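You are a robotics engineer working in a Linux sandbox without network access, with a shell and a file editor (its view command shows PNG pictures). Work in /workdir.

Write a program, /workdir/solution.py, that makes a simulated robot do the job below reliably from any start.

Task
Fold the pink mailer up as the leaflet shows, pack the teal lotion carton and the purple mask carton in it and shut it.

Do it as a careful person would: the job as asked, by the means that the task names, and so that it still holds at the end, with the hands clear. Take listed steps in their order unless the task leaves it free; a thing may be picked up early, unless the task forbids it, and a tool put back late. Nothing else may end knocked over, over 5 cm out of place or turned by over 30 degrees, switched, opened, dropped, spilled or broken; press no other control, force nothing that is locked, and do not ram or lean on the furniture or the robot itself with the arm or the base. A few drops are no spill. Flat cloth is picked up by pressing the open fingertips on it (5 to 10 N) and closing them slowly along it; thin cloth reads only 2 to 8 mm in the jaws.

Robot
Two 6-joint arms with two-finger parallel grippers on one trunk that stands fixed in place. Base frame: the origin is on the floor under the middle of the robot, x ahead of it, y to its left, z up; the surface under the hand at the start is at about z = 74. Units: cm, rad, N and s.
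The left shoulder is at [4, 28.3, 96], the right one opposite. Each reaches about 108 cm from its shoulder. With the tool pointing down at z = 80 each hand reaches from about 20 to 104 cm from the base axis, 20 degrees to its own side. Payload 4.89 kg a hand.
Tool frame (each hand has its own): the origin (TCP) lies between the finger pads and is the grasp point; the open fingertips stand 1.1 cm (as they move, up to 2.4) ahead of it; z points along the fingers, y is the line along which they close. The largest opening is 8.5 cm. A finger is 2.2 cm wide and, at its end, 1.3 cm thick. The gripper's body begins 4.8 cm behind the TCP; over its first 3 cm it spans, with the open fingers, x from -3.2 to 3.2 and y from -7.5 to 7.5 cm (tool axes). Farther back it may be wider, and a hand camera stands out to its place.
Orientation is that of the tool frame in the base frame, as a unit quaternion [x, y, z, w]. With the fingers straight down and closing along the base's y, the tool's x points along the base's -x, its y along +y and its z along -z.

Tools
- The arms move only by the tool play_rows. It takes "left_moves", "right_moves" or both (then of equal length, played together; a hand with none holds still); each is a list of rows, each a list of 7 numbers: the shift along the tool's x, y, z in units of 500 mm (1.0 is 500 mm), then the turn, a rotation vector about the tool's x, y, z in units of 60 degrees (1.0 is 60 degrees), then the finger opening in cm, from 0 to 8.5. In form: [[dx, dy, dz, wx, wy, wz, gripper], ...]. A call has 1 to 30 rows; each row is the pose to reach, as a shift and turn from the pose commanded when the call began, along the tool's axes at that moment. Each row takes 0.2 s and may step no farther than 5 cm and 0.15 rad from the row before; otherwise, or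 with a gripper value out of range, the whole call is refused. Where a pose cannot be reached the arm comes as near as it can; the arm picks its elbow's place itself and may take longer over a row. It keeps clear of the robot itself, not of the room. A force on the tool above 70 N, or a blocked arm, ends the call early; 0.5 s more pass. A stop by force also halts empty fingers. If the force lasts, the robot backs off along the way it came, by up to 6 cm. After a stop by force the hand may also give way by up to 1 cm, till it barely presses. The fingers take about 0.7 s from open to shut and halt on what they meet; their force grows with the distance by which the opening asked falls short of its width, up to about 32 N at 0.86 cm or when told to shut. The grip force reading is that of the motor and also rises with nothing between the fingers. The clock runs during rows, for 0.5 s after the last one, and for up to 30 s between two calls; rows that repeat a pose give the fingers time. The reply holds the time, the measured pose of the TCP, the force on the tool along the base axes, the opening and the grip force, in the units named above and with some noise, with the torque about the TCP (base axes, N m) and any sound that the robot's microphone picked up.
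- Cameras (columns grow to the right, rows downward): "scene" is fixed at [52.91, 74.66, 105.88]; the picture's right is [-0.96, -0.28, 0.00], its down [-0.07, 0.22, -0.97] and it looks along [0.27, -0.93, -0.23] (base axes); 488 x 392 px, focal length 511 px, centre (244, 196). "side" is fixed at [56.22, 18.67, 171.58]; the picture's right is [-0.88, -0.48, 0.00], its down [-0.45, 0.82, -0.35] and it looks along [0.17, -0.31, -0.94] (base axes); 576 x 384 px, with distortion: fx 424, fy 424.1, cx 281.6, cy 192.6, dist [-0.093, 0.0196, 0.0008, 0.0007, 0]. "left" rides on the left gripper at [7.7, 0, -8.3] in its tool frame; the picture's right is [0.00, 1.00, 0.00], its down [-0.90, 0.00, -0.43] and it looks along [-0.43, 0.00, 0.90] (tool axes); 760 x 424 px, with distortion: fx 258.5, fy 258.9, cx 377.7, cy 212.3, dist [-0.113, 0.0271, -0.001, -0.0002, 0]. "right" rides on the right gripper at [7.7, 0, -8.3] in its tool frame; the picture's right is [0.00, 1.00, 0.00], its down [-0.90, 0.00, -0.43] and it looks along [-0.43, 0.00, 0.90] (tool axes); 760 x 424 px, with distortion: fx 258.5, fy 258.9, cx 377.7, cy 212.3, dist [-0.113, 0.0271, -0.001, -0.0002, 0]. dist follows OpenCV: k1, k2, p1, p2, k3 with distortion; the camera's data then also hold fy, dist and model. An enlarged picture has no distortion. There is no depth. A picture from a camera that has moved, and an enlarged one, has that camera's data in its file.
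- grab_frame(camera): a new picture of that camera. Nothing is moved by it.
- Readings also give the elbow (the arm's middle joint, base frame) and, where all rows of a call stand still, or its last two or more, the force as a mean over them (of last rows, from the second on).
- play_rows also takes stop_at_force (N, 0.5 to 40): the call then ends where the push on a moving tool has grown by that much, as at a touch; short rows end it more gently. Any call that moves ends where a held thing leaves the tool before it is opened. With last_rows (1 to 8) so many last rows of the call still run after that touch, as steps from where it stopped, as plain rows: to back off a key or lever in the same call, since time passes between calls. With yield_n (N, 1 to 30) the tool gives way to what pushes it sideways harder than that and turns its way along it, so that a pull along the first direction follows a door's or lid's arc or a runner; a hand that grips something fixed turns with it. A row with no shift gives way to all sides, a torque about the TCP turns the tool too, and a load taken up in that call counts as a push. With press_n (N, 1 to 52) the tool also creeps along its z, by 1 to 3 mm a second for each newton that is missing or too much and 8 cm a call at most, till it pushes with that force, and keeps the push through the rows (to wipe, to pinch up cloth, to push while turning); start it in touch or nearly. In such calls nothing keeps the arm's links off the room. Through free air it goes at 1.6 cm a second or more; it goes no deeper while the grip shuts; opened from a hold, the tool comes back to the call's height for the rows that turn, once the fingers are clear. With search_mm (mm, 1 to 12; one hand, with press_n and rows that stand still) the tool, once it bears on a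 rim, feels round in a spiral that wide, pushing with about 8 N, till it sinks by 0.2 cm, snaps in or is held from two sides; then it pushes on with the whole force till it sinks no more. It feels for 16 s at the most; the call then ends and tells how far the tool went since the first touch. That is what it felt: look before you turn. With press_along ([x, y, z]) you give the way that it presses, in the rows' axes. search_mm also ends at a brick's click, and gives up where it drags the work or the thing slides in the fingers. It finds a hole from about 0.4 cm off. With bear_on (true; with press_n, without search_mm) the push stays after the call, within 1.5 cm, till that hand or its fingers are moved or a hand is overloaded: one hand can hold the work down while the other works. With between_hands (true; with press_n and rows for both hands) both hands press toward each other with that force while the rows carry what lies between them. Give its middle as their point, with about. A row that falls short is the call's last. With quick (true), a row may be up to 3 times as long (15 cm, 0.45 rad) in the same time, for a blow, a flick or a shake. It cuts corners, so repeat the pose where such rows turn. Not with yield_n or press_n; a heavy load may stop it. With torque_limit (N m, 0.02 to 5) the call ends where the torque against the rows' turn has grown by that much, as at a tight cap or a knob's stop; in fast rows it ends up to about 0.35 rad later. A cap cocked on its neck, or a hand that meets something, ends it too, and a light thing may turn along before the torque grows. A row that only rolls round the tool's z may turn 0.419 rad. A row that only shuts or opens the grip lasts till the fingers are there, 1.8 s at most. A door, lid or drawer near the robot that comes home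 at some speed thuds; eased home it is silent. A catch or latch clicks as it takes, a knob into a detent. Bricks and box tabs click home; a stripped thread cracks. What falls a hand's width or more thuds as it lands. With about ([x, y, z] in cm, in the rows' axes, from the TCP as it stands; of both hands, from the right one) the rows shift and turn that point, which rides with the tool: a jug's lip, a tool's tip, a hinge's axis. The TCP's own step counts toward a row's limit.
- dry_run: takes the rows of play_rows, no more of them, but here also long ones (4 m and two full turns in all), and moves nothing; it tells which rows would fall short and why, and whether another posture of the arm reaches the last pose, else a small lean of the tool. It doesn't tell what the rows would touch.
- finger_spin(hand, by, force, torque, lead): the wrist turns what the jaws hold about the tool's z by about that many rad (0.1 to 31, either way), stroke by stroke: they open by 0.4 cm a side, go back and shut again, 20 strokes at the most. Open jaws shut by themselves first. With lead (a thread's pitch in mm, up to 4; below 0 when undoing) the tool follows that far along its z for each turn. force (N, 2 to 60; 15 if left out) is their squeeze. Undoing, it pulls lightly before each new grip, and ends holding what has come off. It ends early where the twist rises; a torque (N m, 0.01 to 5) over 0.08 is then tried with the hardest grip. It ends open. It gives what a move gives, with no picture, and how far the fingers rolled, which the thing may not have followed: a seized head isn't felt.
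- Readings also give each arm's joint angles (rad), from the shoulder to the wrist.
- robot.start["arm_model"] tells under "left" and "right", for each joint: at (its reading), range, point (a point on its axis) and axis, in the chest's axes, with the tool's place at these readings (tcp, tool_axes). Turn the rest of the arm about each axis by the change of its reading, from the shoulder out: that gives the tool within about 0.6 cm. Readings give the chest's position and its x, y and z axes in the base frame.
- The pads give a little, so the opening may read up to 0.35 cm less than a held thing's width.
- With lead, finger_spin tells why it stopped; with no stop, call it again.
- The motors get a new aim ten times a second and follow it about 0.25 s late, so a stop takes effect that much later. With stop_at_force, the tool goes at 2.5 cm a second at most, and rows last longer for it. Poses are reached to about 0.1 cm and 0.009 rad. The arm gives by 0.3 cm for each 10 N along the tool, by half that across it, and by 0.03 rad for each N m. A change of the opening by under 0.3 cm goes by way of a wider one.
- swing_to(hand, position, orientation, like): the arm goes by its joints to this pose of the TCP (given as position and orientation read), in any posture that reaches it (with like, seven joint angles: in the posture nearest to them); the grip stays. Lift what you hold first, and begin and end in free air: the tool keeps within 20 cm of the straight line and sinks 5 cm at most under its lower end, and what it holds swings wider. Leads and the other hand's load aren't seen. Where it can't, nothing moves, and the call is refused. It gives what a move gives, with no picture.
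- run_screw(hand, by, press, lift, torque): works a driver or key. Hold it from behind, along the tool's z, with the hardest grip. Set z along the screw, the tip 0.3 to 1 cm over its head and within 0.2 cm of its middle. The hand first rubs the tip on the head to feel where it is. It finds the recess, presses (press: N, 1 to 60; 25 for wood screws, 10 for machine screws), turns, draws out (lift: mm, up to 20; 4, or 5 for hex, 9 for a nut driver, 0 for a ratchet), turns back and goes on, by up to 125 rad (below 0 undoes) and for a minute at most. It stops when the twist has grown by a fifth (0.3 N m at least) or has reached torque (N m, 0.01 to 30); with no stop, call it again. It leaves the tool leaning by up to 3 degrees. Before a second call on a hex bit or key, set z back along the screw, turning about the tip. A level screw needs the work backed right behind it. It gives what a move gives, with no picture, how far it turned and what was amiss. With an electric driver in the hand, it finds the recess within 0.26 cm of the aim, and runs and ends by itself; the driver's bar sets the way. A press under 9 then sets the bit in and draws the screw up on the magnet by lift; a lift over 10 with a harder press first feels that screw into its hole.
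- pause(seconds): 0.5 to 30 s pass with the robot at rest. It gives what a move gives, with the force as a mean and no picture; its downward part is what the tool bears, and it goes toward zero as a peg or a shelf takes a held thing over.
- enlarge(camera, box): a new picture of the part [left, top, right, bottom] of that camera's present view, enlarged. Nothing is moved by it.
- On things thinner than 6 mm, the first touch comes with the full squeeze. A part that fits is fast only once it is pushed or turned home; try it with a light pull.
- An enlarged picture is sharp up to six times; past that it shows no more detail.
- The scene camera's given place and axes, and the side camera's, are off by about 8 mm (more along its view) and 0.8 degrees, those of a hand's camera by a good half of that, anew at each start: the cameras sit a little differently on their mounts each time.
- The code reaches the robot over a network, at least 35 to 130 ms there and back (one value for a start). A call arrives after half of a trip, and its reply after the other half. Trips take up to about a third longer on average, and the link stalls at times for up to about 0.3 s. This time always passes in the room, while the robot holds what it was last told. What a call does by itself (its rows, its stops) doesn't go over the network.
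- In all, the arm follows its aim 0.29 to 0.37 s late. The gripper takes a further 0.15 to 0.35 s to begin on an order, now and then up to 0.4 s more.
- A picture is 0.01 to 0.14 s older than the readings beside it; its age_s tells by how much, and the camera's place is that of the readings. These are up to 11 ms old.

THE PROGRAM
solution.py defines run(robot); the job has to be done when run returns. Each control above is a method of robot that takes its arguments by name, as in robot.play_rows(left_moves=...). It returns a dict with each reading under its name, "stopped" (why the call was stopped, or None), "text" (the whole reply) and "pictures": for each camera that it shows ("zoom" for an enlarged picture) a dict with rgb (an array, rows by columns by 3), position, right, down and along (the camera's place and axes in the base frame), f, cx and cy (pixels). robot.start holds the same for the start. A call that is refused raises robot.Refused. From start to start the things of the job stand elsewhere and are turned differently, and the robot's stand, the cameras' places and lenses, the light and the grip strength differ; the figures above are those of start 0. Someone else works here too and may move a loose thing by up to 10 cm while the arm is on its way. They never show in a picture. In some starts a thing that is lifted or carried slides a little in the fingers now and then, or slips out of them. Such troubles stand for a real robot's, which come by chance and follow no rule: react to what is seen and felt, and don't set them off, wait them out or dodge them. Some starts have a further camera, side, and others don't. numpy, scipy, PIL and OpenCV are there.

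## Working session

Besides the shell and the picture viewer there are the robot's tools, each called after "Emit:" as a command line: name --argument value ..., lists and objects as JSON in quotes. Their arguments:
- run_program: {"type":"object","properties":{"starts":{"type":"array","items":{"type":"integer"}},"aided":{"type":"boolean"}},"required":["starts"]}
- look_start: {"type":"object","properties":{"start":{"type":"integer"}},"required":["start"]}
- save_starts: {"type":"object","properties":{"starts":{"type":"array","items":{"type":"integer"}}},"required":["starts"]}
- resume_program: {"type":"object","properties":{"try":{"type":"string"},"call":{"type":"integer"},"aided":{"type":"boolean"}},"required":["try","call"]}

Start 0 reads:
time: 0.0
left_position: [56.41, 21.11, 99.39]
left_orientation: [0.0, 1.0, 0.0, 0.0]
left_ft_force: [-0.4, -0.3, 0.0]
left_moment: [-0.04, -0.03, 0.04]
left_opening: 8.52
left_grasp_force: 0.0
left_joint angles: [0.145, 0.152, 0.0, 1.796, 1.948, 1.571, 0.145]
left_elbow: [12.39, 40.33, 137.78]
right_position: [61.95, -28.24, 102.55]
right_orientation: [0.0, 1.0, 0.0, 0.0]
right_ft_force: [-0.2, 0.5, -0.1]
right_moment: [0.05, -0.03, -0.03]
right_opening: 8.53
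right_grasp_force: 0.0
right_joint angles: [0.007, 0.199, 0.0, 1.655, 1.854, 1.571, 0.007]
right_elbow: [14.38, -41.36, 137.81]
chest position: [-0.0, -0.01, 96.0]
chest axes: [[1.0, -0.0002, 0.0], [0.0002, 1.0, 0.0], [0.0, 0.0, 1.0]]
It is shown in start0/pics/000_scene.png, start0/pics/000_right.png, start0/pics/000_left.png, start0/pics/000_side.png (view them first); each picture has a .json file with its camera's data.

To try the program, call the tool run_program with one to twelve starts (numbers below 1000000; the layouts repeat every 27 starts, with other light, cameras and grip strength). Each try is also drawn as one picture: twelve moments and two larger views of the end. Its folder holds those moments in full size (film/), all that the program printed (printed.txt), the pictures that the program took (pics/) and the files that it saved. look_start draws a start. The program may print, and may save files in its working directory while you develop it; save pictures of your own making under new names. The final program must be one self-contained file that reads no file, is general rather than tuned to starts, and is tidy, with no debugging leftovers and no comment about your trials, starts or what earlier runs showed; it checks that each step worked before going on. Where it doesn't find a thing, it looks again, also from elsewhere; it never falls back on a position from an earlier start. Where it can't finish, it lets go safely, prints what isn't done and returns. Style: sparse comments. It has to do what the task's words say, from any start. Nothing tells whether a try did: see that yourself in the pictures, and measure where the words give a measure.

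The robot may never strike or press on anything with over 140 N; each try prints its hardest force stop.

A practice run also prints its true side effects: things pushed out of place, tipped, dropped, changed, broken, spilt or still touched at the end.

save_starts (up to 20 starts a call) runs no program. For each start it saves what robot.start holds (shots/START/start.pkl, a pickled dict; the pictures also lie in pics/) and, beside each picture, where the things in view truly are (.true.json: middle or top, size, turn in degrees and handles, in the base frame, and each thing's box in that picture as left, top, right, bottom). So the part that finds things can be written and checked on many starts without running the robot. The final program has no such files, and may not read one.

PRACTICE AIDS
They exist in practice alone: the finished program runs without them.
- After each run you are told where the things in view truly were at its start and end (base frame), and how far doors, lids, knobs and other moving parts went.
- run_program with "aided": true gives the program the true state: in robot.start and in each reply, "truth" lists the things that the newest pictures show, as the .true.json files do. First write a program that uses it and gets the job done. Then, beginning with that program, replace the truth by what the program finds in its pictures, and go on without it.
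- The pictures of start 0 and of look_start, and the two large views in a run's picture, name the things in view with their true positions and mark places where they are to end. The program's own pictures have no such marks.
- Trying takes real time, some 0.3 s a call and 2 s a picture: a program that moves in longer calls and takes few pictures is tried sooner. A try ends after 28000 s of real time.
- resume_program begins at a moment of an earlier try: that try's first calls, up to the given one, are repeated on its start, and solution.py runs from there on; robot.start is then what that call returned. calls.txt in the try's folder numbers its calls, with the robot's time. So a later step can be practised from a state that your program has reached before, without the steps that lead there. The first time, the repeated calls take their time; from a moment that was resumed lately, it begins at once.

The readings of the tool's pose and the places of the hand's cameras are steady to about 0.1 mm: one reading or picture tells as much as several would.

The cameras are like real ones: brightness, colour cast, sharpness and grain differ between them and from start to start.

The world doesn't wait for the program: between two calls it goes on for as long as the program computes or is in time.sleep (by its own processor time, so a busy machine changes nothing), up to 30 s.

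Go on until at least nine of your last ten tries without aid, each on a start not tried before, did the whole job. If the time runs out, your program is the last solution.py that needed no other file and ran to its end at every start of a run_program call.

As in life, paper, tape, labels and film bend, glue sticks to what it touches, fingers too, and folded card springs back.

```bash
cd /workdir; ls -laR . | head -50; nproc; free -g; python3 -c "import cv2, scipy, numpy; print(cv2.__version__, scipy.__version__, numpy.__version__)"; cat start0/pics/*.json
```

```text
.:
total 16
drwxr-xr-x  4 agent agent 4096 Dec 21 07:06 .
drwxr-xr-x 22 root  root  4096 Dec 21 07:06 ..
drwxr-xr-x  2 agent agent 4096 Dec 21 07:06 pics
drwxr-xr-x  3 agent agent 4096 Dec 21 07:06 start0

./pics:
total 8
drwxr-xr-x 2 agent agent 4096 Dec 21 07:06 .
drwxr-xr-x 4 agent agent 4096 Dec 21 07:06 ..

./start0:
total 12
drwxr-xr-x 3 agent agent 4096 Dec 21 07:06 .
drwxr-xr-x 4 agent agent 4096 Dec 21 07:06 ..
drwxr-xr-x 2 agent agent 4096 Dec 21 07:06 pics

./start0/pics:
total 1376
drwxr-xr-x 2 agent agent   4096 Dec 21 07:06 .
drwxr-xr-x 3 agent agent   4096 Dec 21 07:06 ..
-rw-r--r-- 1 agent agent    270 Jan  1  1970 000_left.json
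-rw-r--r-- 1 agent agent 405168 Jan  1  1970 000_left.png
-rw-r--r-- 1 agent agent    269 Jan  1  1970 000_right.json
-rw-r--r-- 1 agent agent 403060 Jan  1  1970 000_right.png
-rw-r--r-- 1 agent agent    197 Jan  1  1970 000_scene.json
-rw-r--r-- 1 agent agent 269048 Jan  1  1970 000_scene.png
-rw-r--r-- 1 agent agent    274 Jan  1  1970 000_side.json
-rw-r--r-- 1 agent agent 300120 Jan  1  1970 000_side.png
2
               total        used        free      shared  buff/cache   available
Mem:               3           0           3           0           0           3
Swap:              0           0           0
4.12.0 1.16.1 2.3.5
{"position": [48.76, 21.14, 107.61], "right": [0.0003, 1.0, -0.0005], "down": [0.9027, -0.0, 0.4302], "along": [0.4302, -0.0006, -0.9027], "f": 258.5, "cx": 377.7, "cy": 212.3, "fy": 258.9, "dist": [-0.113, 0.0271, -0.001, -0.0002, 0], "model": "radial", "age_s": 0.107}{"position": [54.3, -28.17, 110.92], "right": [0.0008, 1.0, -0.0004], "down": [0.9029, -0.0006, 0.43], "along": [0.43, -0.0006, -0.9029], "f": 258.5, "cx": 377.7, "cy": 212.3, "fy": 258.9, "dist": [-0.113, 0.0271, -0.001, -0.0002, 0], "model": "radial", "age_s": 0.111}{"position": [52.91, 74.66, 105.88], "right": [-0.9594, -0.2822, 0.0], "down": [-0.0654, 0.2222, -0.9728], "along": [0.2745, -0.9333, -0.2316], "f": 510.9, "cx": 244.0, "cy": 196.0, "age_s": 0.096}{"position": [56.22, 18.67, 171.58], "right": [-0.8771, -0.4803, 0.0], "down": [-0.4503, 0.8223, -0.3479], "along": [0.1671, -0.3052, -0.9375], "f": 424.0, "cx": 281.6, "cy": 192.6, "fy": 424.1, "dist": [-0.093, 0.0196, 0.0008, 0.0007, 0], "model": "radial", "age_s": 0.117}
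```

View /workdir/start0/pics/000_scene.png

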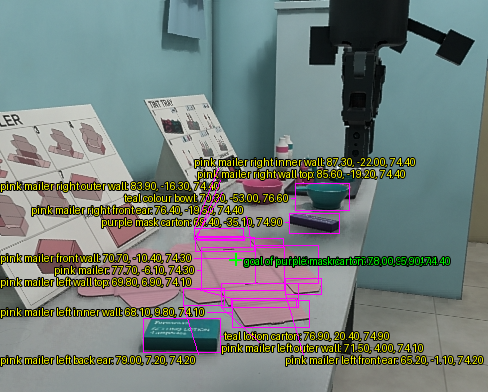

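View /workdir/start0/pics/000_right.png

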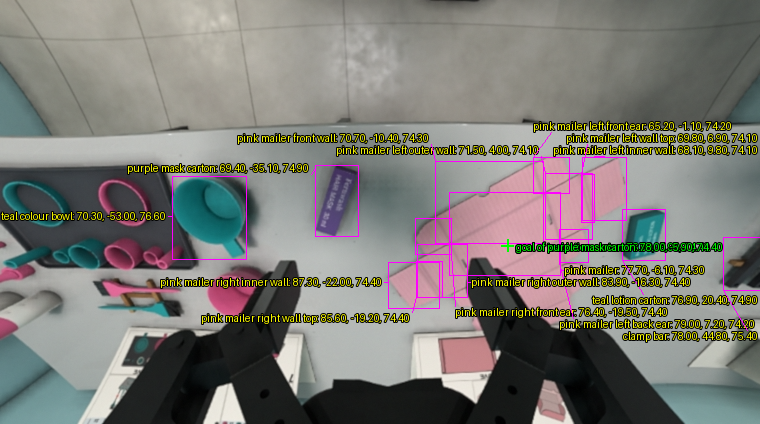

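View /workdir/start0/pics/000_left.png

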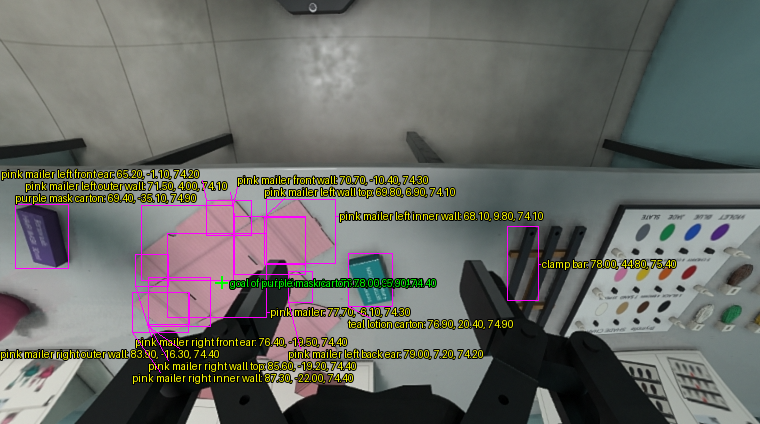

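View /workdir/start0/pics/000_side.png

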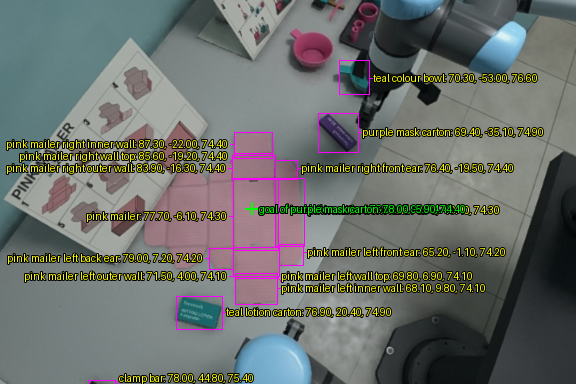

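Emit:
save_starts --starts '[0,1,2,3,4,5,6,7,8,9,10,11,12,13]'

```text
shots/0: start.pkl, pics/000_scene.true.json, pics/000_right.true.json, pics/000_left.true.json, pics/000_side.true.json
shots/1: start.pkl, pics/000_scene.true.json, pics/000_right.true.json, pics/000_left.true.json, pics/000_side.true.json
shots/2: start.pkl, pics/000_scene.true.json, pics/000_right.true.json, pics/000_left.true.json, pics/000_side.true.json
shots/3: start.pkl, pics/000_scene.true.json, pics/000_right.true.json, pics/000_left.true.json, pics/000_side.true.json
shots/4: start.pkl, pics/000_scene.true.json, pics/000_right.true.json, pics/000_left.true.json, pics/000_side.true.json
shots/5: start.pkl, pics/000_scene.true.json, pics/000_right.true.json, pics/000_left.true.json, pics/000_side.true.json
shots/6: start.pkl, pics/000_scene.true.json, pics/000_right.true.json, pics/000_left.true.json, pics/000_side.true.json
shots/7: start.pkl, pics/000_scene.true.json, pics/000_right.true.json, pics/000_left.true.json, pics/000_side.true.json
shots/8: start.pkl, pics/000_scene.true.json, pics/000_right.true.json, pics/000_left.true.json, pics/000_side.true.json
shots/9: start.pkl, pics/000_scene.true.json, pics/000_right.true.json, pics/000_left.true.json, pics/000_side.true.json
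shots/10: start.pkl, pics/000_scene.true.json, pics/000_right.true.json, pics/000_left.true.json, pics/000_side.true.json
shots/11: start.pkl, pics/000_scene.true.json, pics/000_right.true.json, pics/000_left.true.json, pics/000_side.true.json
shots/12: start.pkl, pics/000_scene.true.json, pics/000_right.true.json, pics/000_left.true.json, pics/000_side.true.json
shots/13: start.pkl, pics/000_scene.true.json, pics/000_right.true.json, pics/000_left.true.json, pics/000_side.true.json
```

Emit:
save_starts --starts '[14,15,16,17,18,19,20,21,22,23,24,25,26]'

```text
shots/14: start.pkl, pics/000_scene.true.json, pics/000_right.true.json, pics/000_left.true.json, pics/000_side.true.json
shots/15: start.pkl, pics/000_scene.true.json, pics/000_right.true.json, pics/000_left.true.json, pics/000_side.true.json
shots/16: start.pkl, pics/000_scene.true.json, pics/000_right.true.json, pics/000_left.true.json, pics/000_side.true.json
shots/17: start.pkl, pics/000_scene.true.json, pics/000_right.true.json, pics/000_left.true.json, pics/000_side.true.json
shots/18: start.pkl, pics/000_scene.true.json, pics/000_right.true.json, pics/000_left.true.json, pics/000_side.true.json
shots/19: start.pkl, pics/000_scene.true.json, pics/000_right.true.json, pics/000_left.true.json, pics/000_side.true.json
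shots/20: start.pkl, pics/000_scene.true.json, pics/000_right.true.json, pics/000_left.true.json, pics/000_side.true.json
shots/21: start.pkl, pics/000_scene.true.json, pics/000_right.true.json, pics/000_left.true.json, pics/000_side.true.json
shots/22: start.pkl, pics/000_scene.true.json, pics/000_right.true.json, pics/000_left.true.json, pics/000_side.true.json
shots/23: start.pkl, pics/000_scene.true.json, pics/000_right.true.json, pics/000_left.true.json, pics/000_side.true.json
shots/24: start.pkl, pics/000_scene.true.json, pics/000_right.true.json, pics/000_left.true.json, pics/000_side.true.json
shots/25: start.pkl, pics/000_scene.true.json, pics/000_right.true.json, pics/000_left.true.json, pics/000_side.true.json
shots/26: start.pkl, pics/000_scene.true.json, pics/000_right.true.json, pics/000_left.true.json, pics/000_side.true.json
```

```bash
cd /workdir; ls shots/0 shots/0/pics; cat shots/0/pics/000_side.true.json; echo; python3 -c "
import pickle
s=pickle.load(open('shots/0/start.pkl','rb'))
for k,v in s.items():
    if k=='pictures':
        for c,p in v.items(): print(c,{a:(b if a!='rgb' else b.shape) for a,b in p.items()})
    else: print(k,':',v)
"
```

```text
shots/0:
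pics
start.pkl

shots/0/pics:
000_left.json
000_left.png
000_left.true.json
000_right.json
000_right.png
000_right.true.json
000_scene.json
000_scene.png
000_scene.true.json
000_side.json
000_side.png
000_side.true.json
{"time_s": 0.0, "things": [{"name": "pink mailer", "centre": [77.7, -6.1, 74.3], "size": [17.6, 10.3, 0.3], "yaw": -59.0, "tilt": 1, "foot_top_z": [74.0, 74.5], "box": [233, 178, 278, 250]}, {"name": "teal lotion carton", "centre": [76.9, 20.4, 74.9], "size": [9.0, 5.0, 1.8], "yaw": -165.0, "tilt": 0, "foot_top_z": [74.0, 75.8], "box": [176, 296, 222, 329]}, {"name": "pink mailer inside", "top": [78.0, -5.9, 74.4], "size": [13.2, 7.6], "yaw": -59.0}, {"name": "purple mask carton", "centre": [69.4, -35.1, 74.9], "size": [11.0, 3.4, 1.9], "yaw": -21.0, "tilt": 0, "foot_top_z": [74.0, 75.9], "box": [318, 113, 358, 152]}, {"name": "pink mailer left inner wall", "centre": [68.1, 9.8, 74.1], "handles": [[66.9, 11.7, 74.1]], "moves": "turns", "axis": [0.85, 0.52, 0.0], "pivot": [69.6, 7.2, 74.1], "now": 0.0, "shut_open": [90.0, 0.0], "box": [235, 276, 277, 304]}, {"name": "pink mailer left wall top", "centre": [69.8, 6.9, 74.1], "moves": "turns", "axis": [0.85, 0.52, 0.0], "pivot": [69.9, 6.6, 74.1], "now": 0.1, "shut_open": [90.0, 0.0], "box": [235, 273, 277, 278]}, {"name": "pink mailer right front ear", "centre": [76.4, -19.5, 74.4], "handles": [[77.6, -20.7, 74.4]], "moves": "turns", "axis": [-0.85, -0.52, 0.0], "pivot": [75.0, -17.7, 74.4], "now": -0.0, "shut_open": [90.0, 0.0], "box": [275, 160, 297, 179]}, {"name": "pink mailer left outer wall", "centre": [71.5, 4.0, 74.1], "moves": "turns", "axis": [0.85, 0.52, 0.0], "pivot": [73.1, 1.4, 74.1], "now": 0.7, "shut_open": [90.0, 0.0], "box": [233, 247, 279, 276]}, {"name": "pink mailer front wall", "centre":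 [70.7, -10.4, 74.3], "moves": "turns", "axis": [-0.52, 0.85, -0.01], "pivot": [73.3, -8.8, 74.3], "now": 0.0, "shut_open": [90.0, 0.0], "box": [275, 178, 304, 246]}, {"name": "pink mailer left front ear", "centre": [65.2, -1.1, 74.2], "handles": [[64.7, 0.5, 74.2]], "moves": "turns", "axis": [0.85, 0.52, 0.0], "pivot": [66.2, -3.2, 74.1], "now": 0.9, "shut_open": [90.0, 0.0], "box": [279, 244, 303, 265]}, {"name": "pink mailer left back ear", "centre": [79.0, 7.2, 74.2], "handles": [[77.8, 8.5, 74.2]], "moves": "turns", "axis": [0.85, 0.52, 0.0], "pivot": [80.4, 5.4, 74.2], "now": 0.9, "shut_open": [90.0, 0.0], "box": [209, 248, 233, 269]}, {"name": "teal colour bowl", "centre": [70.3, -53.0, 76.6], "size": [13.6, 10.5, 5.3], "yaw": 20.0, "tilt": 0, "foot_top_z": [74.0, 79.3], "box": [339, 60, 369, 94]}, {"name": "pink mailer right outer wall", "centre": [83.9, -16.3, 74.4], "moves": "turns", "axis": [-0.85, -0.52, 0.0], "pivot": [82.3, -13.7, 74.4], "now": -0.6, "shut_open": [90.0, 0.0], "box": [232, 155, 275, 179]}, {"name": "pink mailer right wall top", "centre": [85.6, -19.2, 74.4], "moves": "turns", "axis": [-0.85, -0.52, 0.0], "pivot": [85.4, -18.9, 74.4], "now": -0.2, "shut_open": [90.0, 0.0], "box": [234, 153, 272, 158]}, {"name": "pink mailer right inner wall", "centre": [87.3, -22.0, 74.4], "handles": [[88.5, -23.9, 74.4]], "moves": "turns", "axis": [-0.85, -0.52, 0.0], "pivot": [85.8, -19.5, 74.4], "now": -0.1, "shut_open": [90.0, 0.0], "box": [234, 132, 272, 155]}, {"name": "clamp bar", "centre": [78.0, 44.8, 75.4], "size": [23.0, 1.4, 0.9], "yaw": 0.0, "tilt": 0, "foot_top_z": [75.0, 75.9], "box": [88, 380, 115, 396]}]}
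stopped : None
text : time: 0.0
left_position: [56.41, 21.11, 99.39]
left_orientation: [0.0, 1.0, 0.0, 0.0]
left_ft_force: [-0.4, -0.3, 0.0]
left_moment: [-0.04, -0.03, 0.04]
left_opening: 8.52
left_grasp_force: 0.0
left_joint angles: [0.145, 0.152, 0.0, 1.796, 1.948, 1.571, 0.145]
left_elbow: [12.39, 40.33, 137.78]
right_position: [61.95, -28.24, 102.55]
right_orientation: [0.0, 1.0, 0.0, 0.0]
right_ft_force: [-0.2, 0.5, -0.1]
right_moment: [0.05, -0.03, -0.03]
right_opening: 8.53
right_grasp_force: 0.0
right_joint angles: [0.007, 0.199, 0.0, 1.655, 1.854, 1.571, 0.007]
right_elbow: [14.38, -41.36, 137.81]
chest position: [-0.0, -0.01, 96.0]
chest axes: [[1.0, -0.0002, 0.0], [0.0002, 1.0, 0.0], [0.0, 0.0, 1.0]]
time : 0.0
left_position : [56.41, 21.11, 99.39]
left_orientation : [0.0, 1.0, 0.0, 0.0]
left_ft_force : [-0.4, -0.3, 0.0]
left_moment : [-0.04, -0.03, 0.04]
left_opening : 8.52
left_grasp_force : 0.0
left_joint angles : [0.145, 0.152, 0.0, 1.796, 1.948, 1.571, 0.145]
left_elbow : [12.39, 40.33, 137.78]
right_position : [61.95, -28.24, 102.55]
right_orientation : [0.0, 1.0, 0.0, 0.0]
right_ft_force : [-0.2, 0.5, -0.1]
right_moment : [0.05, -0.03, -0.03]
right_opening : 8.53
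right_grasp_force : 0.0
right_joint angles : [0.007, 0.199, 0.0, 1.655, 1.854, 1.571, 0.007]
right_elbow : [14.38, -41.36, 137.81]
chest position : [-0.0, -0.01, 96.0]
chest axes : [[1.0, -0.0002, 0.0], [0.0002, 1.0, 0.0], [0.0, 0.0, 1.0]]
scene {'position': array([ 52.91,  74.66, 105.88]), 'right': array([-0.9594, -0.2822,  0.    ]), 'down': array([-0.0654,  0.2222, -0.9728]), 'along': array([ 0.2745, -0.9333, -0.2316]), 'f': 510.9, 'cx': 244.0, 'cy': 196.0, 'age_s': 0.096, 'rgb': (392, 488, 3)}
right {'position': array([ 54.3 , -28.17, 110.92]), 'right': array([ 8.e-04,  1.e+00, -4.e-04]), 'down': array([ 9.029e-01, -6.000e-04,  4.300e-01]), 'along': array([ 4.300e-01, -6.000e-04, -9.029e-01]), 'f': 258.5, 'cx': 377.7, 'cy': 212.3, 'fy': 258.9, 'dist': array([-0.113 ,  0.0271, -0.001 , -0.0002,  0.    ]), 'model': 'radial', 'age_s': 0.111, 'rgb': (424, 760, 3)}
left {'position': array([ 48.76,  21.14, 107.61]), 'right': array([ 3.e-04,  1.e+00, -5.e-04]), 'down': array([ 0.9027, -0.    ,  0.4302]), 'along': array([ 4.302e-01, -6.000e-04, -9.027e-01]), 'f': 258.5, 'cx': 377.7, 'cy': 212.3, 'fy': 258.9, 'dist': array([-0.113 ,  0.0271, -0.001 , -0.0002,  0.    ]), 'model': 'radial', 'age_s': 0.107, 'rgb': (424, 760, 3)}
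side {'position': array([ 56.22,  18.67, 171.58]), 'right': array([-0.8771, -0.4803,  0.    ]), 'down': array([-0.4503,  0.8223, -0.3479]), 'along': array([ 0.1671, -0.3052, -0.9375]), 'f': 424.0, 'cx': 281.6, 'cy': 192.6, 'fy': 424.1, 'dist': array([-0.093 ,  0.0196,  0.0008,  0.0007,  0.    ]), 'model': 'radial', 'age_s': 0.117, 'rgb': (384, 576, 3)}
arm_model : {'left': {'at': [0.14399, 0.15202, 0.0, 1.79577, 1.94814, 1.57045, 0.14399], 'range': [[-2.96706, 2.96706], [-1.65806, 1.95477], [0.0, 0.0], [0.03491, 2.86234], [-1.15192, 4.76475], [-2.96706, 2.96706], [-3.05433, 3.05433]], 'point': [[6.0, 42.0, 0.0], [4.02, 28.34, 0.0], [4.02, 28.34, 0.0], [12.27, 40.38, 42.01], [48.34, 35.15, 27.58], [46.51, 22.58, 27.58], [56.41, 21.15, 17.58]], 'axis': [[0.0, 0.0, -1.0], [0.1435, 0.9896, 0.0], [0.0, 0.0, 0.0], [0.1435, 0.9896, 0.0], [-0.1435, -0.9896, 0.0], [0.9896, -0.1435, 0.0003], [-0.0002, 0.0003, 1.0]], 'slides': [False, False, False, False, False, False, False], 'tcp': [56.42, 21.14, 3.38], 'tool_axes': [[-1.0, 0.0, -0.0002], [0.0, 1.0, -0.0003], [0.0002, -0.0003, -1.0]]}, 'right': {'at': [0.00681, 0.19897, 0.0, 1.6537, 1.85267, 1.5708, 0.00716], 'range': [[-2.96706, 2.96706], [-1.65806, 1.95477], [0.0, 0.0], [0.03491, 2.86234], [-1.15192, 4.76475], [-2.96706, 2.96706], [-3.05433, 3.05433]], 'point': [[6.0, -42.0, 0.0], [5.91, -28.2, 0.0], [5.91, -28.2, 0.0], [14.4, -41.24, 41.66], [52.05, -40.99, 30.75], [51.96, -28.29, 30.75], [61.96, -28.22, 20.75]], 'axis': [[0.0, 0.0, 1.0], [-0.0068, 1.0, 0.0], [0.0, 0.0, 0.0], [-0.0068, 1.0, 0.0], [0.0068, -1.0, 0.0], [-1.0, -0.0068, 0.0], [0.0, -0.0001, -1.0]], 'slides': [False, False, False, False, False, False, False], 'tcp': [61.96, -28.22, 6.55], 'tool_axes': [[-1.0, 0.0002, 0.0], [0.0002, 1.0, -0.0001], [0.0, -0.0001, -1.0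]]}}
```

```bash
cd /workdir; cat > summ.py <<'E'
import json,glob,pickle,os
import numpy as np
for s in range(27):
    T={}
    for f in glob.glob(f'shots/{s}/pics/*.true.json'):
        for t in json.load(open(f))['things']: T[t['name']]=t
    st=pickle.load(open(f'shots/{s}/start.pkl','rb'))
    m=T['pink mailer']
    print(s,'M',m['centre'],m['size'],m['yaw'],'| T',T['teal lotion carton']['centre'],T['teal lotion carton']['size'],T['teal lotion carton']['yaw'],'| P',T['purple mask carton']['centre'],T['purple mask carton']['size'],T['purple mask carton']['yaw'],'| in',T['pink mailer inside']['size'], list(st['pictures']), st['left_position'],st['right_position'],st['chest position'])
    print('    ',[k for k in T if 'mailer' not in k and 'carton' not in k], len([k for k in T if 'mailer' in k]))
E
python3 summ.py
python3 -c "
from PIL import Image
W=Image.new('RGB',(576*3,384*3))
for i in range(9):
    W.paste(Image.open(f'shots/{i}/pics/000_side.png'),(576*(i%3),384*(i//3)))
W.save('m1.png')
W=Image.new('RGB',(488*3,392*3))
for i in range(9):
    W.paste(Image.open(f'shots/{i}/pics/000_scene.png'),(488*(i%3),392*(i//3)))
W.save('m2.png')
"
```

```text
0 M [77.7, -6.1, 74.3] [17.6, 10.3, 0.3] -59.0 | T [76.9, 20.4, 74.9] [9.0, 5.0, 1.8] -165.0 | P [69.4, -35.1, 74.9] [11.0, 3.4, 1.9] -21.0 | in [13.2, 7.6] ['scene', 'right', 'left', 'side'] [56.41, 21.11, 99.39] [61.95, -28.24, 102.55] [-0.0, -0.01, 96.0]
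     ['teal colour bowl', 'clamp bar'] 12
1 M [78.8, 0.6, 74.1] [17.6, 10.3, 0.3] 119.0 | T [71.6, 27.0, 74.9] [9.0, 5.0, 1.8] 145.0 | P [78.7, -25.8, 74.9] [11.0, 3.4, 1.9] 180.0 | in [13.2, 7.6] ['scene', 'right', 'left', 'side'] [59.59, 28.38, 105.28] [70.82, -31.83, 99.35] [-0.0, -0.01, 96.0]
     ['teal colour bowl', 'pink colour bowl'] 12
2 M [88.3, -7.7, 74.1] [17.6, 10.3, 0.3] 72.0 | T [95.0, 20.2, 74.9] [9.0, 5.0, 1.8] 107.0 | P [71.5, -33.9, 74.9] [11.0, 3.4, 1.9] 90.0 | in [13.2, 7.6] ['scene', 'right', 'left', 'side'] [71.02, 23.93, 99.34] [62.58, -25.68, 107.02] [0.01, 0.02, 96.0]
     ['clamp bar', 'bar rest'] 11
3 M [86.9, 15.5, 74.1] [17.6, 10.3, 0.3] 74.0 | T [72.1, 38.1, 74.9] [9.0, 5.0, 1.8] -160.0 | P [99.7, -15.4, 74.9] [11.0, 3.4, 1.9] 142.0 | in [13.2, 7.6] ['scene', 'right', 'left', 'side'] [62.51, 35.59, 103.61] [67.28, -16.97, 100.05] [-0.0, -0.01, 95.99]
     ['teal colour bowl', 'clamp bar'] 12
4 M [73.4, -2.7, 74.2] [17.6, 10.3, 0.3] -25.0 | T [73.1, 35.2, 74.9] [9.0, 5.0, 1.8] -97.0 | P [79.9, -31.2, 74.9] [11.0, 3.4, 1.9] 82.0 | in [13.2, 7.6] ['scene', 'right', 'left', 'side'] [59.56, 20.14, 99.67] [58.09, -24.05, 104.05] [-0.01, 0.0, 96.01]
     ['clamp bar'] 13
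5 M [76.1, -19.8, 74.1] [17.6, 10.3, 0.3] 76.0 | T [84.9, 19.5, 74.9] [9.0, 5.0, 1.8] -20.0 | P [84.9, -42.8, 74.9] [11.0, 3.4, 1.9] -107.0 | in [13.2, 7.6] ['scene', 'right', 'left', 'side'] [61.15, 7.13, 97.95] [50.2, -36.94, 103.81] [-0.01, -0.02, 96.0]
     [] 14
6 M [69.4, -6.4, 74.2] [17.6, 10.3, 0.3] -95.0 | T [64.9, 23.5, 74.9] [9.0, 5.0, 1.8] 62.0 | P [83.8, -29.3, 74.9] [11.0, 3.4, 1.9] 132.0 | in [13.2, 7.6] ['scene', 'right', 'left', 'side'] [69.89, 26.78, 97.39] [52.03, -20.83, 107.16] [-0.0, -0.01, 96.0]
     ['clamp bar', 'bar rest'] 10
7 M [69.0, 5.4, 74.1] [17.6, 10.3, 0.3] -92.0 | T [85.5, 27.0, 74.9] [9.0, 5.0, 1.8] -47.0 | P [81.1, -21.5, 74.9] [11.0, 3.4, 1.9] -8.0 | in [13.2, 7.6] ['scene', 'right', 'left', 'side'] [67.9, 35.01, 106.34] [62.33, -18.2, 100.22] [0.0, -0.0, 96.02]
     ['teal colour bowl'] 13
8 M [70.5, -0.9, 74.1] [17.6, 10.3, 0.3] -53.0 | T [70.9, 20.4, 74.9] [9.0, 5.0, 1.8] -97.0 | P [75.8, -33.1, 74.9] [11.0, 3.4, 1.9] -32.0 | in [13.2, 7.6] ['scene', 'right', 'left', 'side'] [64.84, 21.01, 98.17] [57.47, -29.76, 102.62] [-0.01, -0.01, 96.0]
     ['teal colour bowl'] 13
9 M [70.0, 9.9, 74.1] [17.6, 10.3, 0.3] -53.0 | T [65.0, 31.5, 74.9] [9.0, 5.0, 1.8] -19.0 | P [69.7, -20.4, 74.9] [11.0, 3.4, 1.9] -178.0 | in [13.2, 7.6] ['scene', 'right', 'left', 'side'] [65.01, 29.11, 99.46] [54.2, -14.24, 106.55] [0.01, -0.0, 96.0]
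     [] 14
10 M [79.3, -3.8, 74.1] [17.6, 10.3, 0.3] -122.0 | T [74.7, 21.3, 74.9] [9.0, 5.0, 1.8] 100.0 | P [89.4, -35.1, 74.9] [11.0, 3.4, 1.9] -132.0 | in [13.2, 7.6] ['scene', 'right', 'left', 'side'] [51.01, 23.23, 107.64] [55.69, -32.8, 103.58] [0.01, -0.01, 96.01]
     ['teal colour bowl'] 7
11 M [71.7, 9.3, 74.1] [17.6, 10.3, 0.3] 155.0 | T [83.5, 25.0, 74.9] [9.0, 5.0, 1.8] 135.0 | P [80.7, -28.1, 74.9] [11.0, 3.4, 1.9] -23.0 | in [13.2, 7.6] ['scene', 'right', 'left', 'side'] [62.43, 34.32, 101.35] [52.98, -18.29, 107.72] [-0.0, 0.01, 96.01]
     ['clamp bar', 'bar rest'] 10
12 M [87.4, -3.6, 74.1] [17.6, 10.3, 0.3] 123.0 | T [89.0, 19.2, 74.9] [9.0, 5.0, 1.8] -26.0 | P [87.5, -32.3, 74.9] [11.0, 3.4, 1.9] -113.0 | in [13.2, 7.6] ['scene', 'right', 'left', 'side'] [70.46, 29.22, 98.02] [61.62, -24.61, 101.8] [-0.0, 0.01, 96.01]
     ['clamp bar', 'bar rest'] 10
13 M [77.7, 0.1, 74.2] [17.6, 10.3, 0.3] -127.0 | T [69.3, 29.1, 74.9] [9.0, 5.0, 1.8] -63.0 | P [77.3, -27.7, 74.9] [11.0, 3.4, 1.9] -30.0 | in [13.2, 7.6] ['scene', 'right', 'left', 'side'] [63.16, 31.04, 105.76] [40.15, -61.14, 103.9] [-0.0, -0.0, 96.01]
     ['clamp bar', 'teal colour bowl', 'tint tray', 'bar rest'] 7
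14 M [81.1, 16.7, 74.2] [17.6, 10.3, 0.3] 160.0 | T [88.4, 36.0, 74.9] [9.0, 5.0, 1.8] -43.0 | P [98.8, -16.2, 74.9] [11.0, 3.4, 1.9] -4.0 | in [13.2, 7.6] ['scene', 'right', 'left', 'side'] [52.08, 38.9, 98.39] [41.42, -56.12, 108.09] [0.01, -0.0, 96.0]
     ['clamp bar'] 9
15 M [70.1, 3.2, 74.1] [17.6, 10.3, 0.3] 117.0 | T [84.7, 41.5, 74.9] [9.0, 5.0, 1.8] 161.0 | P [74.6, -27.3, 74.9] [11.0, 3.4, 1.9] 51.0 | in [13.2, 7.6] ['scene', 'right', 'left', 'side'] [60.45, 35.19, 101.55] [53.39, -17.06, 104.61] [-0.01, 0.0, 96.0]
     ['clamp bar'] 12
16 M [77.1, -5.7, 74.1] [17.6, 10.3, 0.3] -127.0 | T [65.9, 29.8, 74.9] [9.0, 5.0, 1.8] -137.0 | P [77.8, -36.2, 74.9] [11.0, 3.4, 1.9] 44.0 | in [13.2, 7.6] ['scene', 'right', 'left', 'side'] [62.13, 26.85, 107.37] [58.65, -33.48, 104.11] [0.0, 0.02, 96.01]
     ['teal colour bowl', 'clamp bar', 'bar rest'] 10
17 M [79.0, 14.4, 74.3] [17.6, 10.3, 0.3] -81.0 | T [70.0, 39.8, 74.9] [9.0, 5.0, 1.8] -93.0 | P [67.3, -12.7, 74.9] [11.0, 3.4, 1.9] -46.0 | in [13.2, 7.6] ['scene', 'right', 'left', 'side'] [54.79, 44.58, 98.24] [55.64, -6.83, 106.12] [-0.0, -0.01, 96.01]
     ['clamp bar', 'bar rest'] 10
18 M [79.7, -14.8, 74.3] [17.6, 10.3, 0.3] -17.0 | T [72.8, 18.6, 74.9] [9.0, 5.0, 1.8] -29.0 | P [70.1, -33.6, 74.9] [11.0, 3.4, 1.9] -5.0 | in [13.2, 7.6] ['scene', 'right', 'left', 'side'] [54.46, 13.22, 99.23] [57.6, -30.7, 107.45] [0.01, 0.01, 96.0]
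     ['teal colour bowl', 'pink colour bowl'] 12
19 M [80.1, 0.3, 74.1] [17.6, 10.3, 0.3] -170.0 | T [75.2, 21.5, 74.9] [9.0, 5.0, 1.8] -93.0 | P [68.5, -27.9, 74.9] [11.0, 3.4, 1.9] -71.0 | in [13.2, 7.6] ['scene', 'right', 'left', 'side'] [57.69, 28.22, 103.44] [61.37, -25.53, 103.29] [-0.0, 0.02, 96.01]
     ['teal colour bowl', 'pink colour bowl'] 12
20 M [72.9, -6.3, 74.1] [17.6, 10.3, 0.3] 40.0 | T [89.2, 32.9, 74.9] [9.0, 5.0, 1.8] -125.0 | P [87.5, -29.4, 74.9] [11.0, 3.4, 1.9] -108.0 | in [13.2, 7.6] ['scene', 'right', 'left', 'side'] [60.5, 21.82, 101.42] [55.25, -30.29, 99.46] [-0.01, -0.03, 96.0]
     ['teal colour bowl'] 13
21 M [79.8, -11.3, 74.2] [17.6, 10.3, 0.3] -42.0 | T [74.8, 21.8, 74.9] [9.0, 5.0, 1.8] 128.0 | P [84.3, -35.9, 74.9] [11.0, 3.4, 1.9] 76.0 | in [13.2, 7.6] ['scene', 'right', 'left', 'side'] [68.7, 18.1, 100.08] [63.97, -38.79, 98.68] [0.01, -0.01, 96.0]
     ['teal colour bowl', 'pink colour bowl', 'clamp bar'] 11
22 M [75.5, 1.2, 74.2] [17.6, 10.3, 0.3] -69.0 | T [72.1, 31.4, 74.9] [9.0, 5.0, 1.8] 124.0 | P [84.4, -27.0, 74.9] [11.0, 3.4, 1.9] 89.0 | in [13.2, 7.6] ['scene', 'right', 'left', 'side'] [55.74, 29.84, 99.22] [59.16, -22.03, 101.53] [0.0, 0.01, 96.0]
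     ['clamp bar', 'bar rest'] 11
23 M [80.5, 20.6, 74.3] [17.6, 10.3, 0.3] -137.0 | T [70.3, 46.1, 74.9] [9.0, 5.0, 1.8] 68.0 | P [67.7, -4.5, 74.9] [11.0, 3.4, 1.9] -128.0 | in [13.2, 7.6] ['scene', 'right', 'left', 'side'] [58.59, 42.72, 101.37] [55.25, -9.44, 99.48] [-0.01, -0.01, 95.98]
     ['clamp bar', 'bar rest'] 10
24 M [69.0, 11.8, 74.1] [17.6, 10.3, 0.3] -19.0 | T [70.6, 44.9, 74.9] [9.0, 5.0, 1.8] 33.0 | P [70.9, -16.0, 74.9] [11.0, 3.4, 1.9] 102.0 | in [13.2, 7.6] ['scene', 'right', 'left', 'side'] [50.35, 38.49, 108.1] [55.42, -8.37, 102.57] [-0.01, -0.01, 96.01]
     ['clamp bar'] 13
25 M [73.7, -20.5, 74.1] [17.6, 10.3, 0.3] -59.0 | T [75.9, 18.5, 74.9] [9.0, 5.0, 1.8] -149.0 | P [77.8, -44.6, 74.9] [11.0, 3.4, 1.9] -80.0 | in [13.2, 7.6] ['scene', 'right', 'left', 'side'] [55.25, 9.47, 100.33] [54.91, -40.27, 103.2] [0.01, 0.01, 96.01]
     ['teal colour bowl'] 13
26 M [77.6, -6.0, 74.1] [17.6, 10.3, 0.3] -123.0 | T [70.6, 14.6, 74.9] [9.0, 5.0, 1.8] -53.0 | P [77.0, -34.5, 74.9] [11.0, 3.4, 1.9] -178.0 | in [13.2, 7.6] ['scene', 'right', 'left', 'side'] [68.66, 27.5, 103.3] [71.38, -33.63, 97.33] [0.01, 0.01, 96.0]
     ['clamp bar', 'teal colour bowl', 'bar rest'] 10
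```

View /workdir/m1.png

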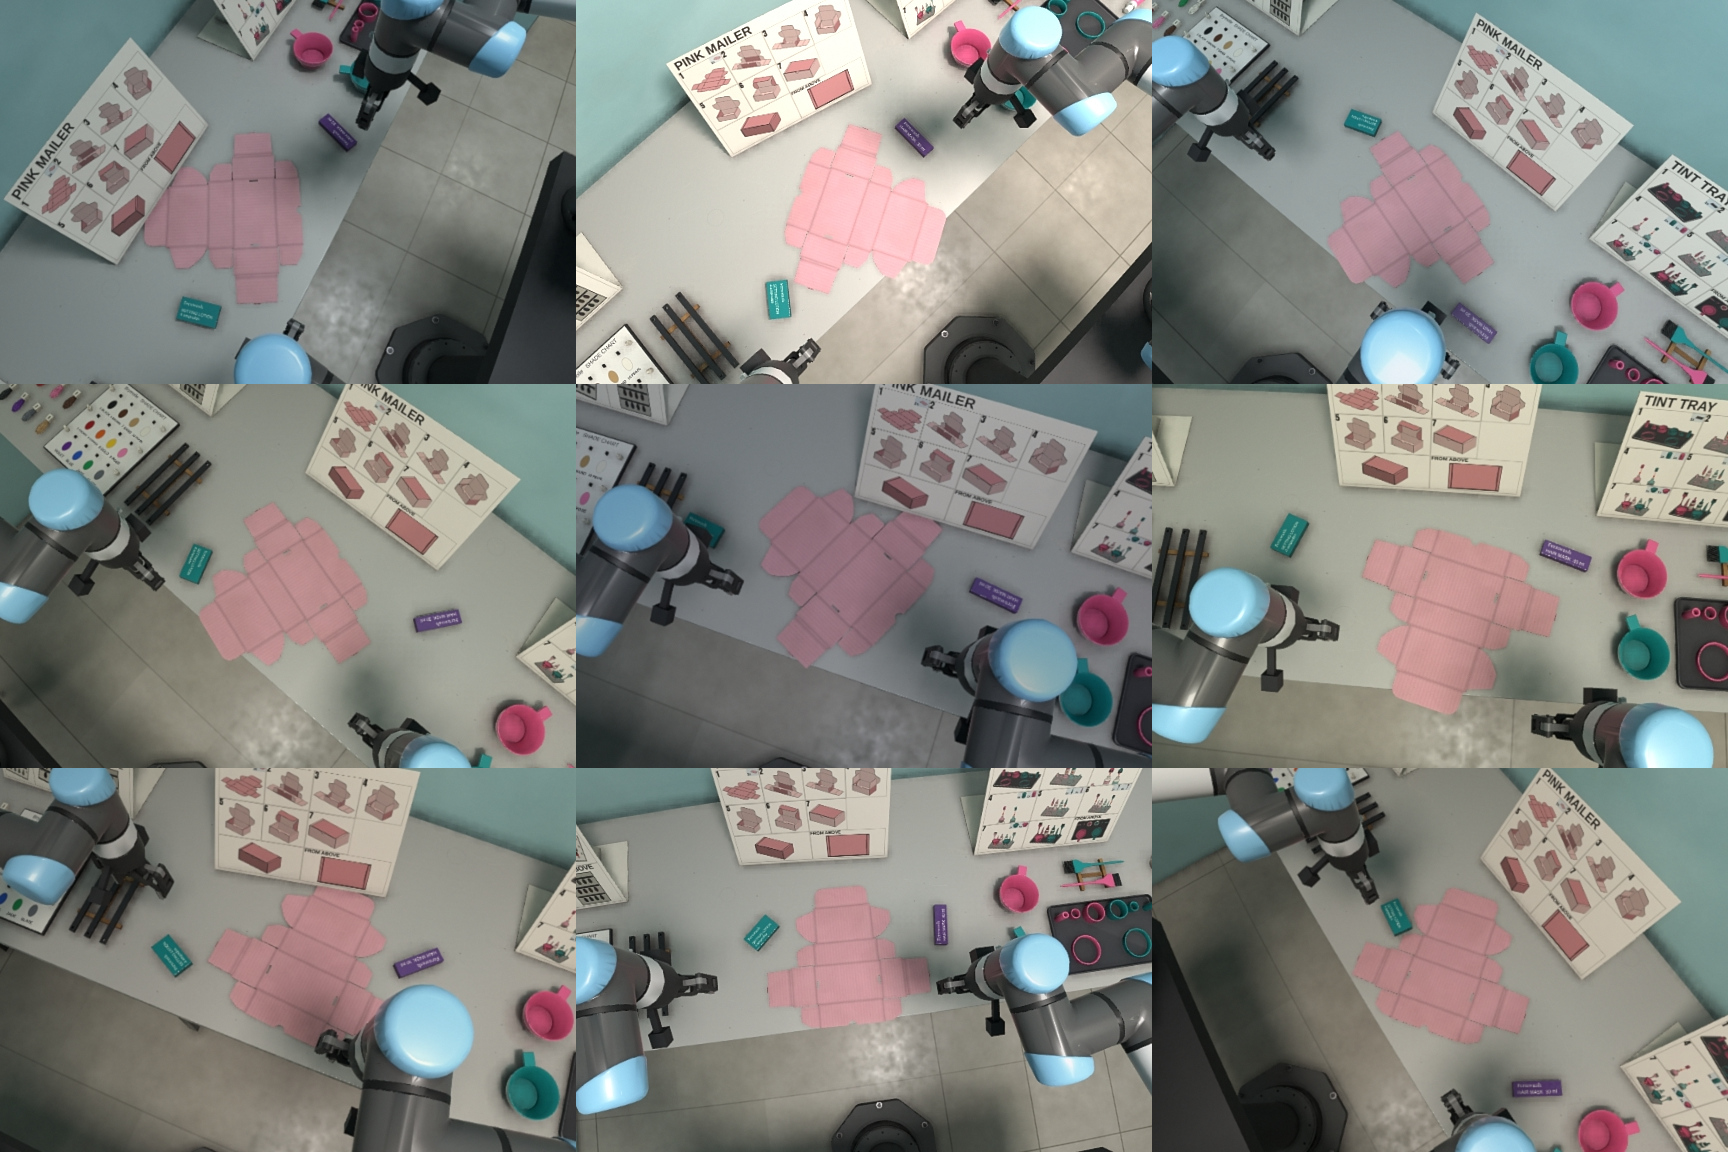

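View /workdir/m2.png

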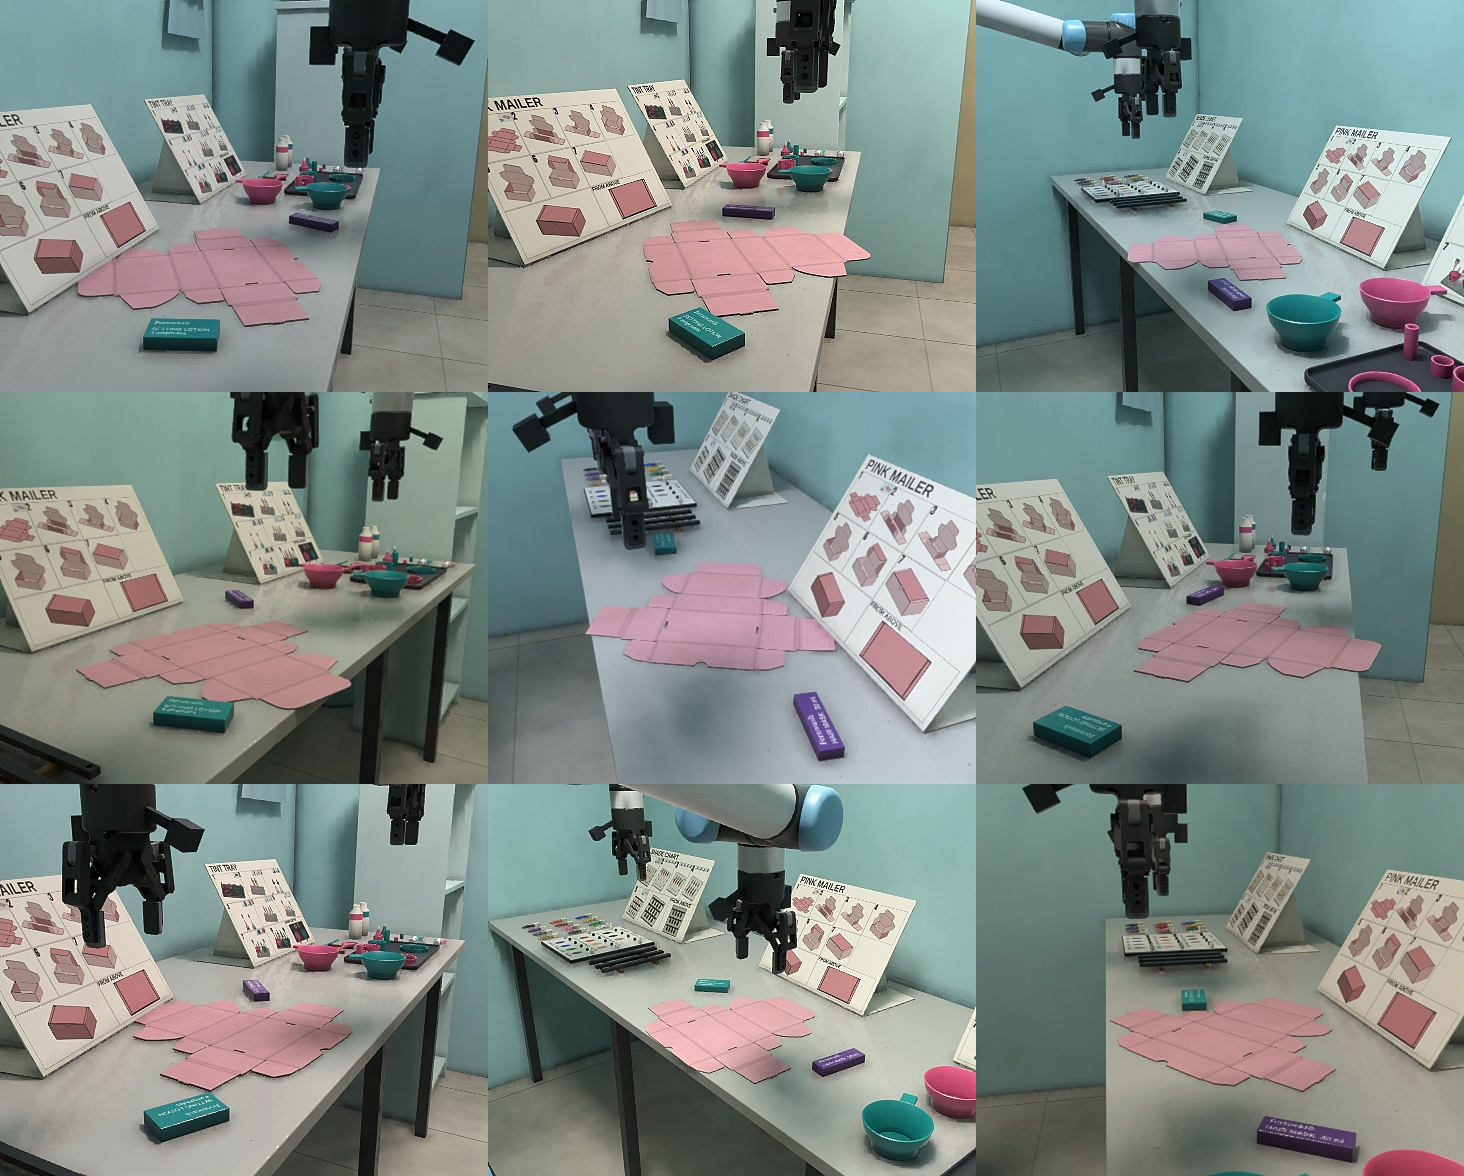

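```bash
cd /workdir; python3 -c "
from PIL import Image
for k in (1,2):
    W=Image.new('RGB',(576*3,384*3))
    for i in range(9):
        W.paste(Image.open(f'shots/{i+9*k}/pics/000_side.png'),(576*(i%3),384*(i//3)))
    W.save(f'm1_{k}.png')
"
cat > solution.py <<'E'
import numpy as np, cv2
def run(robot):
    print([a for a in dir(robot) if not a.startswith('_')])
    r=robot.enlarge(camera='side', box=[85,0,300,160])
    print(r['text']); print({k:(v if k!='rgb' else v.shape) for k,v in r['pictures']['zoom'].items()})
    r=robot.enlarge(camera='side', box=[85,10,200,110])
    r=robot.enlarge(camera='side', box=[180,0,295,100])
    r=robot.enlarge(camera='side', box=[110,60,230,160])
    r=robot.enlarge(camera='side', box=[200,110,380,300])
    r=robot.enlarge(camera='scene', box=[0,90,190,270])
    r=robot.grab_frame(camera='left')
    print(r['text']); print(r.keys())
    r=robot.play_rows(left_moves=[[0,0,0,0,0,0,0]]*5)
    print(r['text']); print(r.keys(), r['pictures'].keys())
    r=robot.pause(seconds=0.5)
    print(r['text']); print(r.keys())
    r=robot.dry_run(left_moves=[[0,0,0.2,0,0,0,0],[-1.5,0,0.2,0,0,0,0]])
    print(r['text']); print(r.keys())
E
```

```text
(no output)
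```

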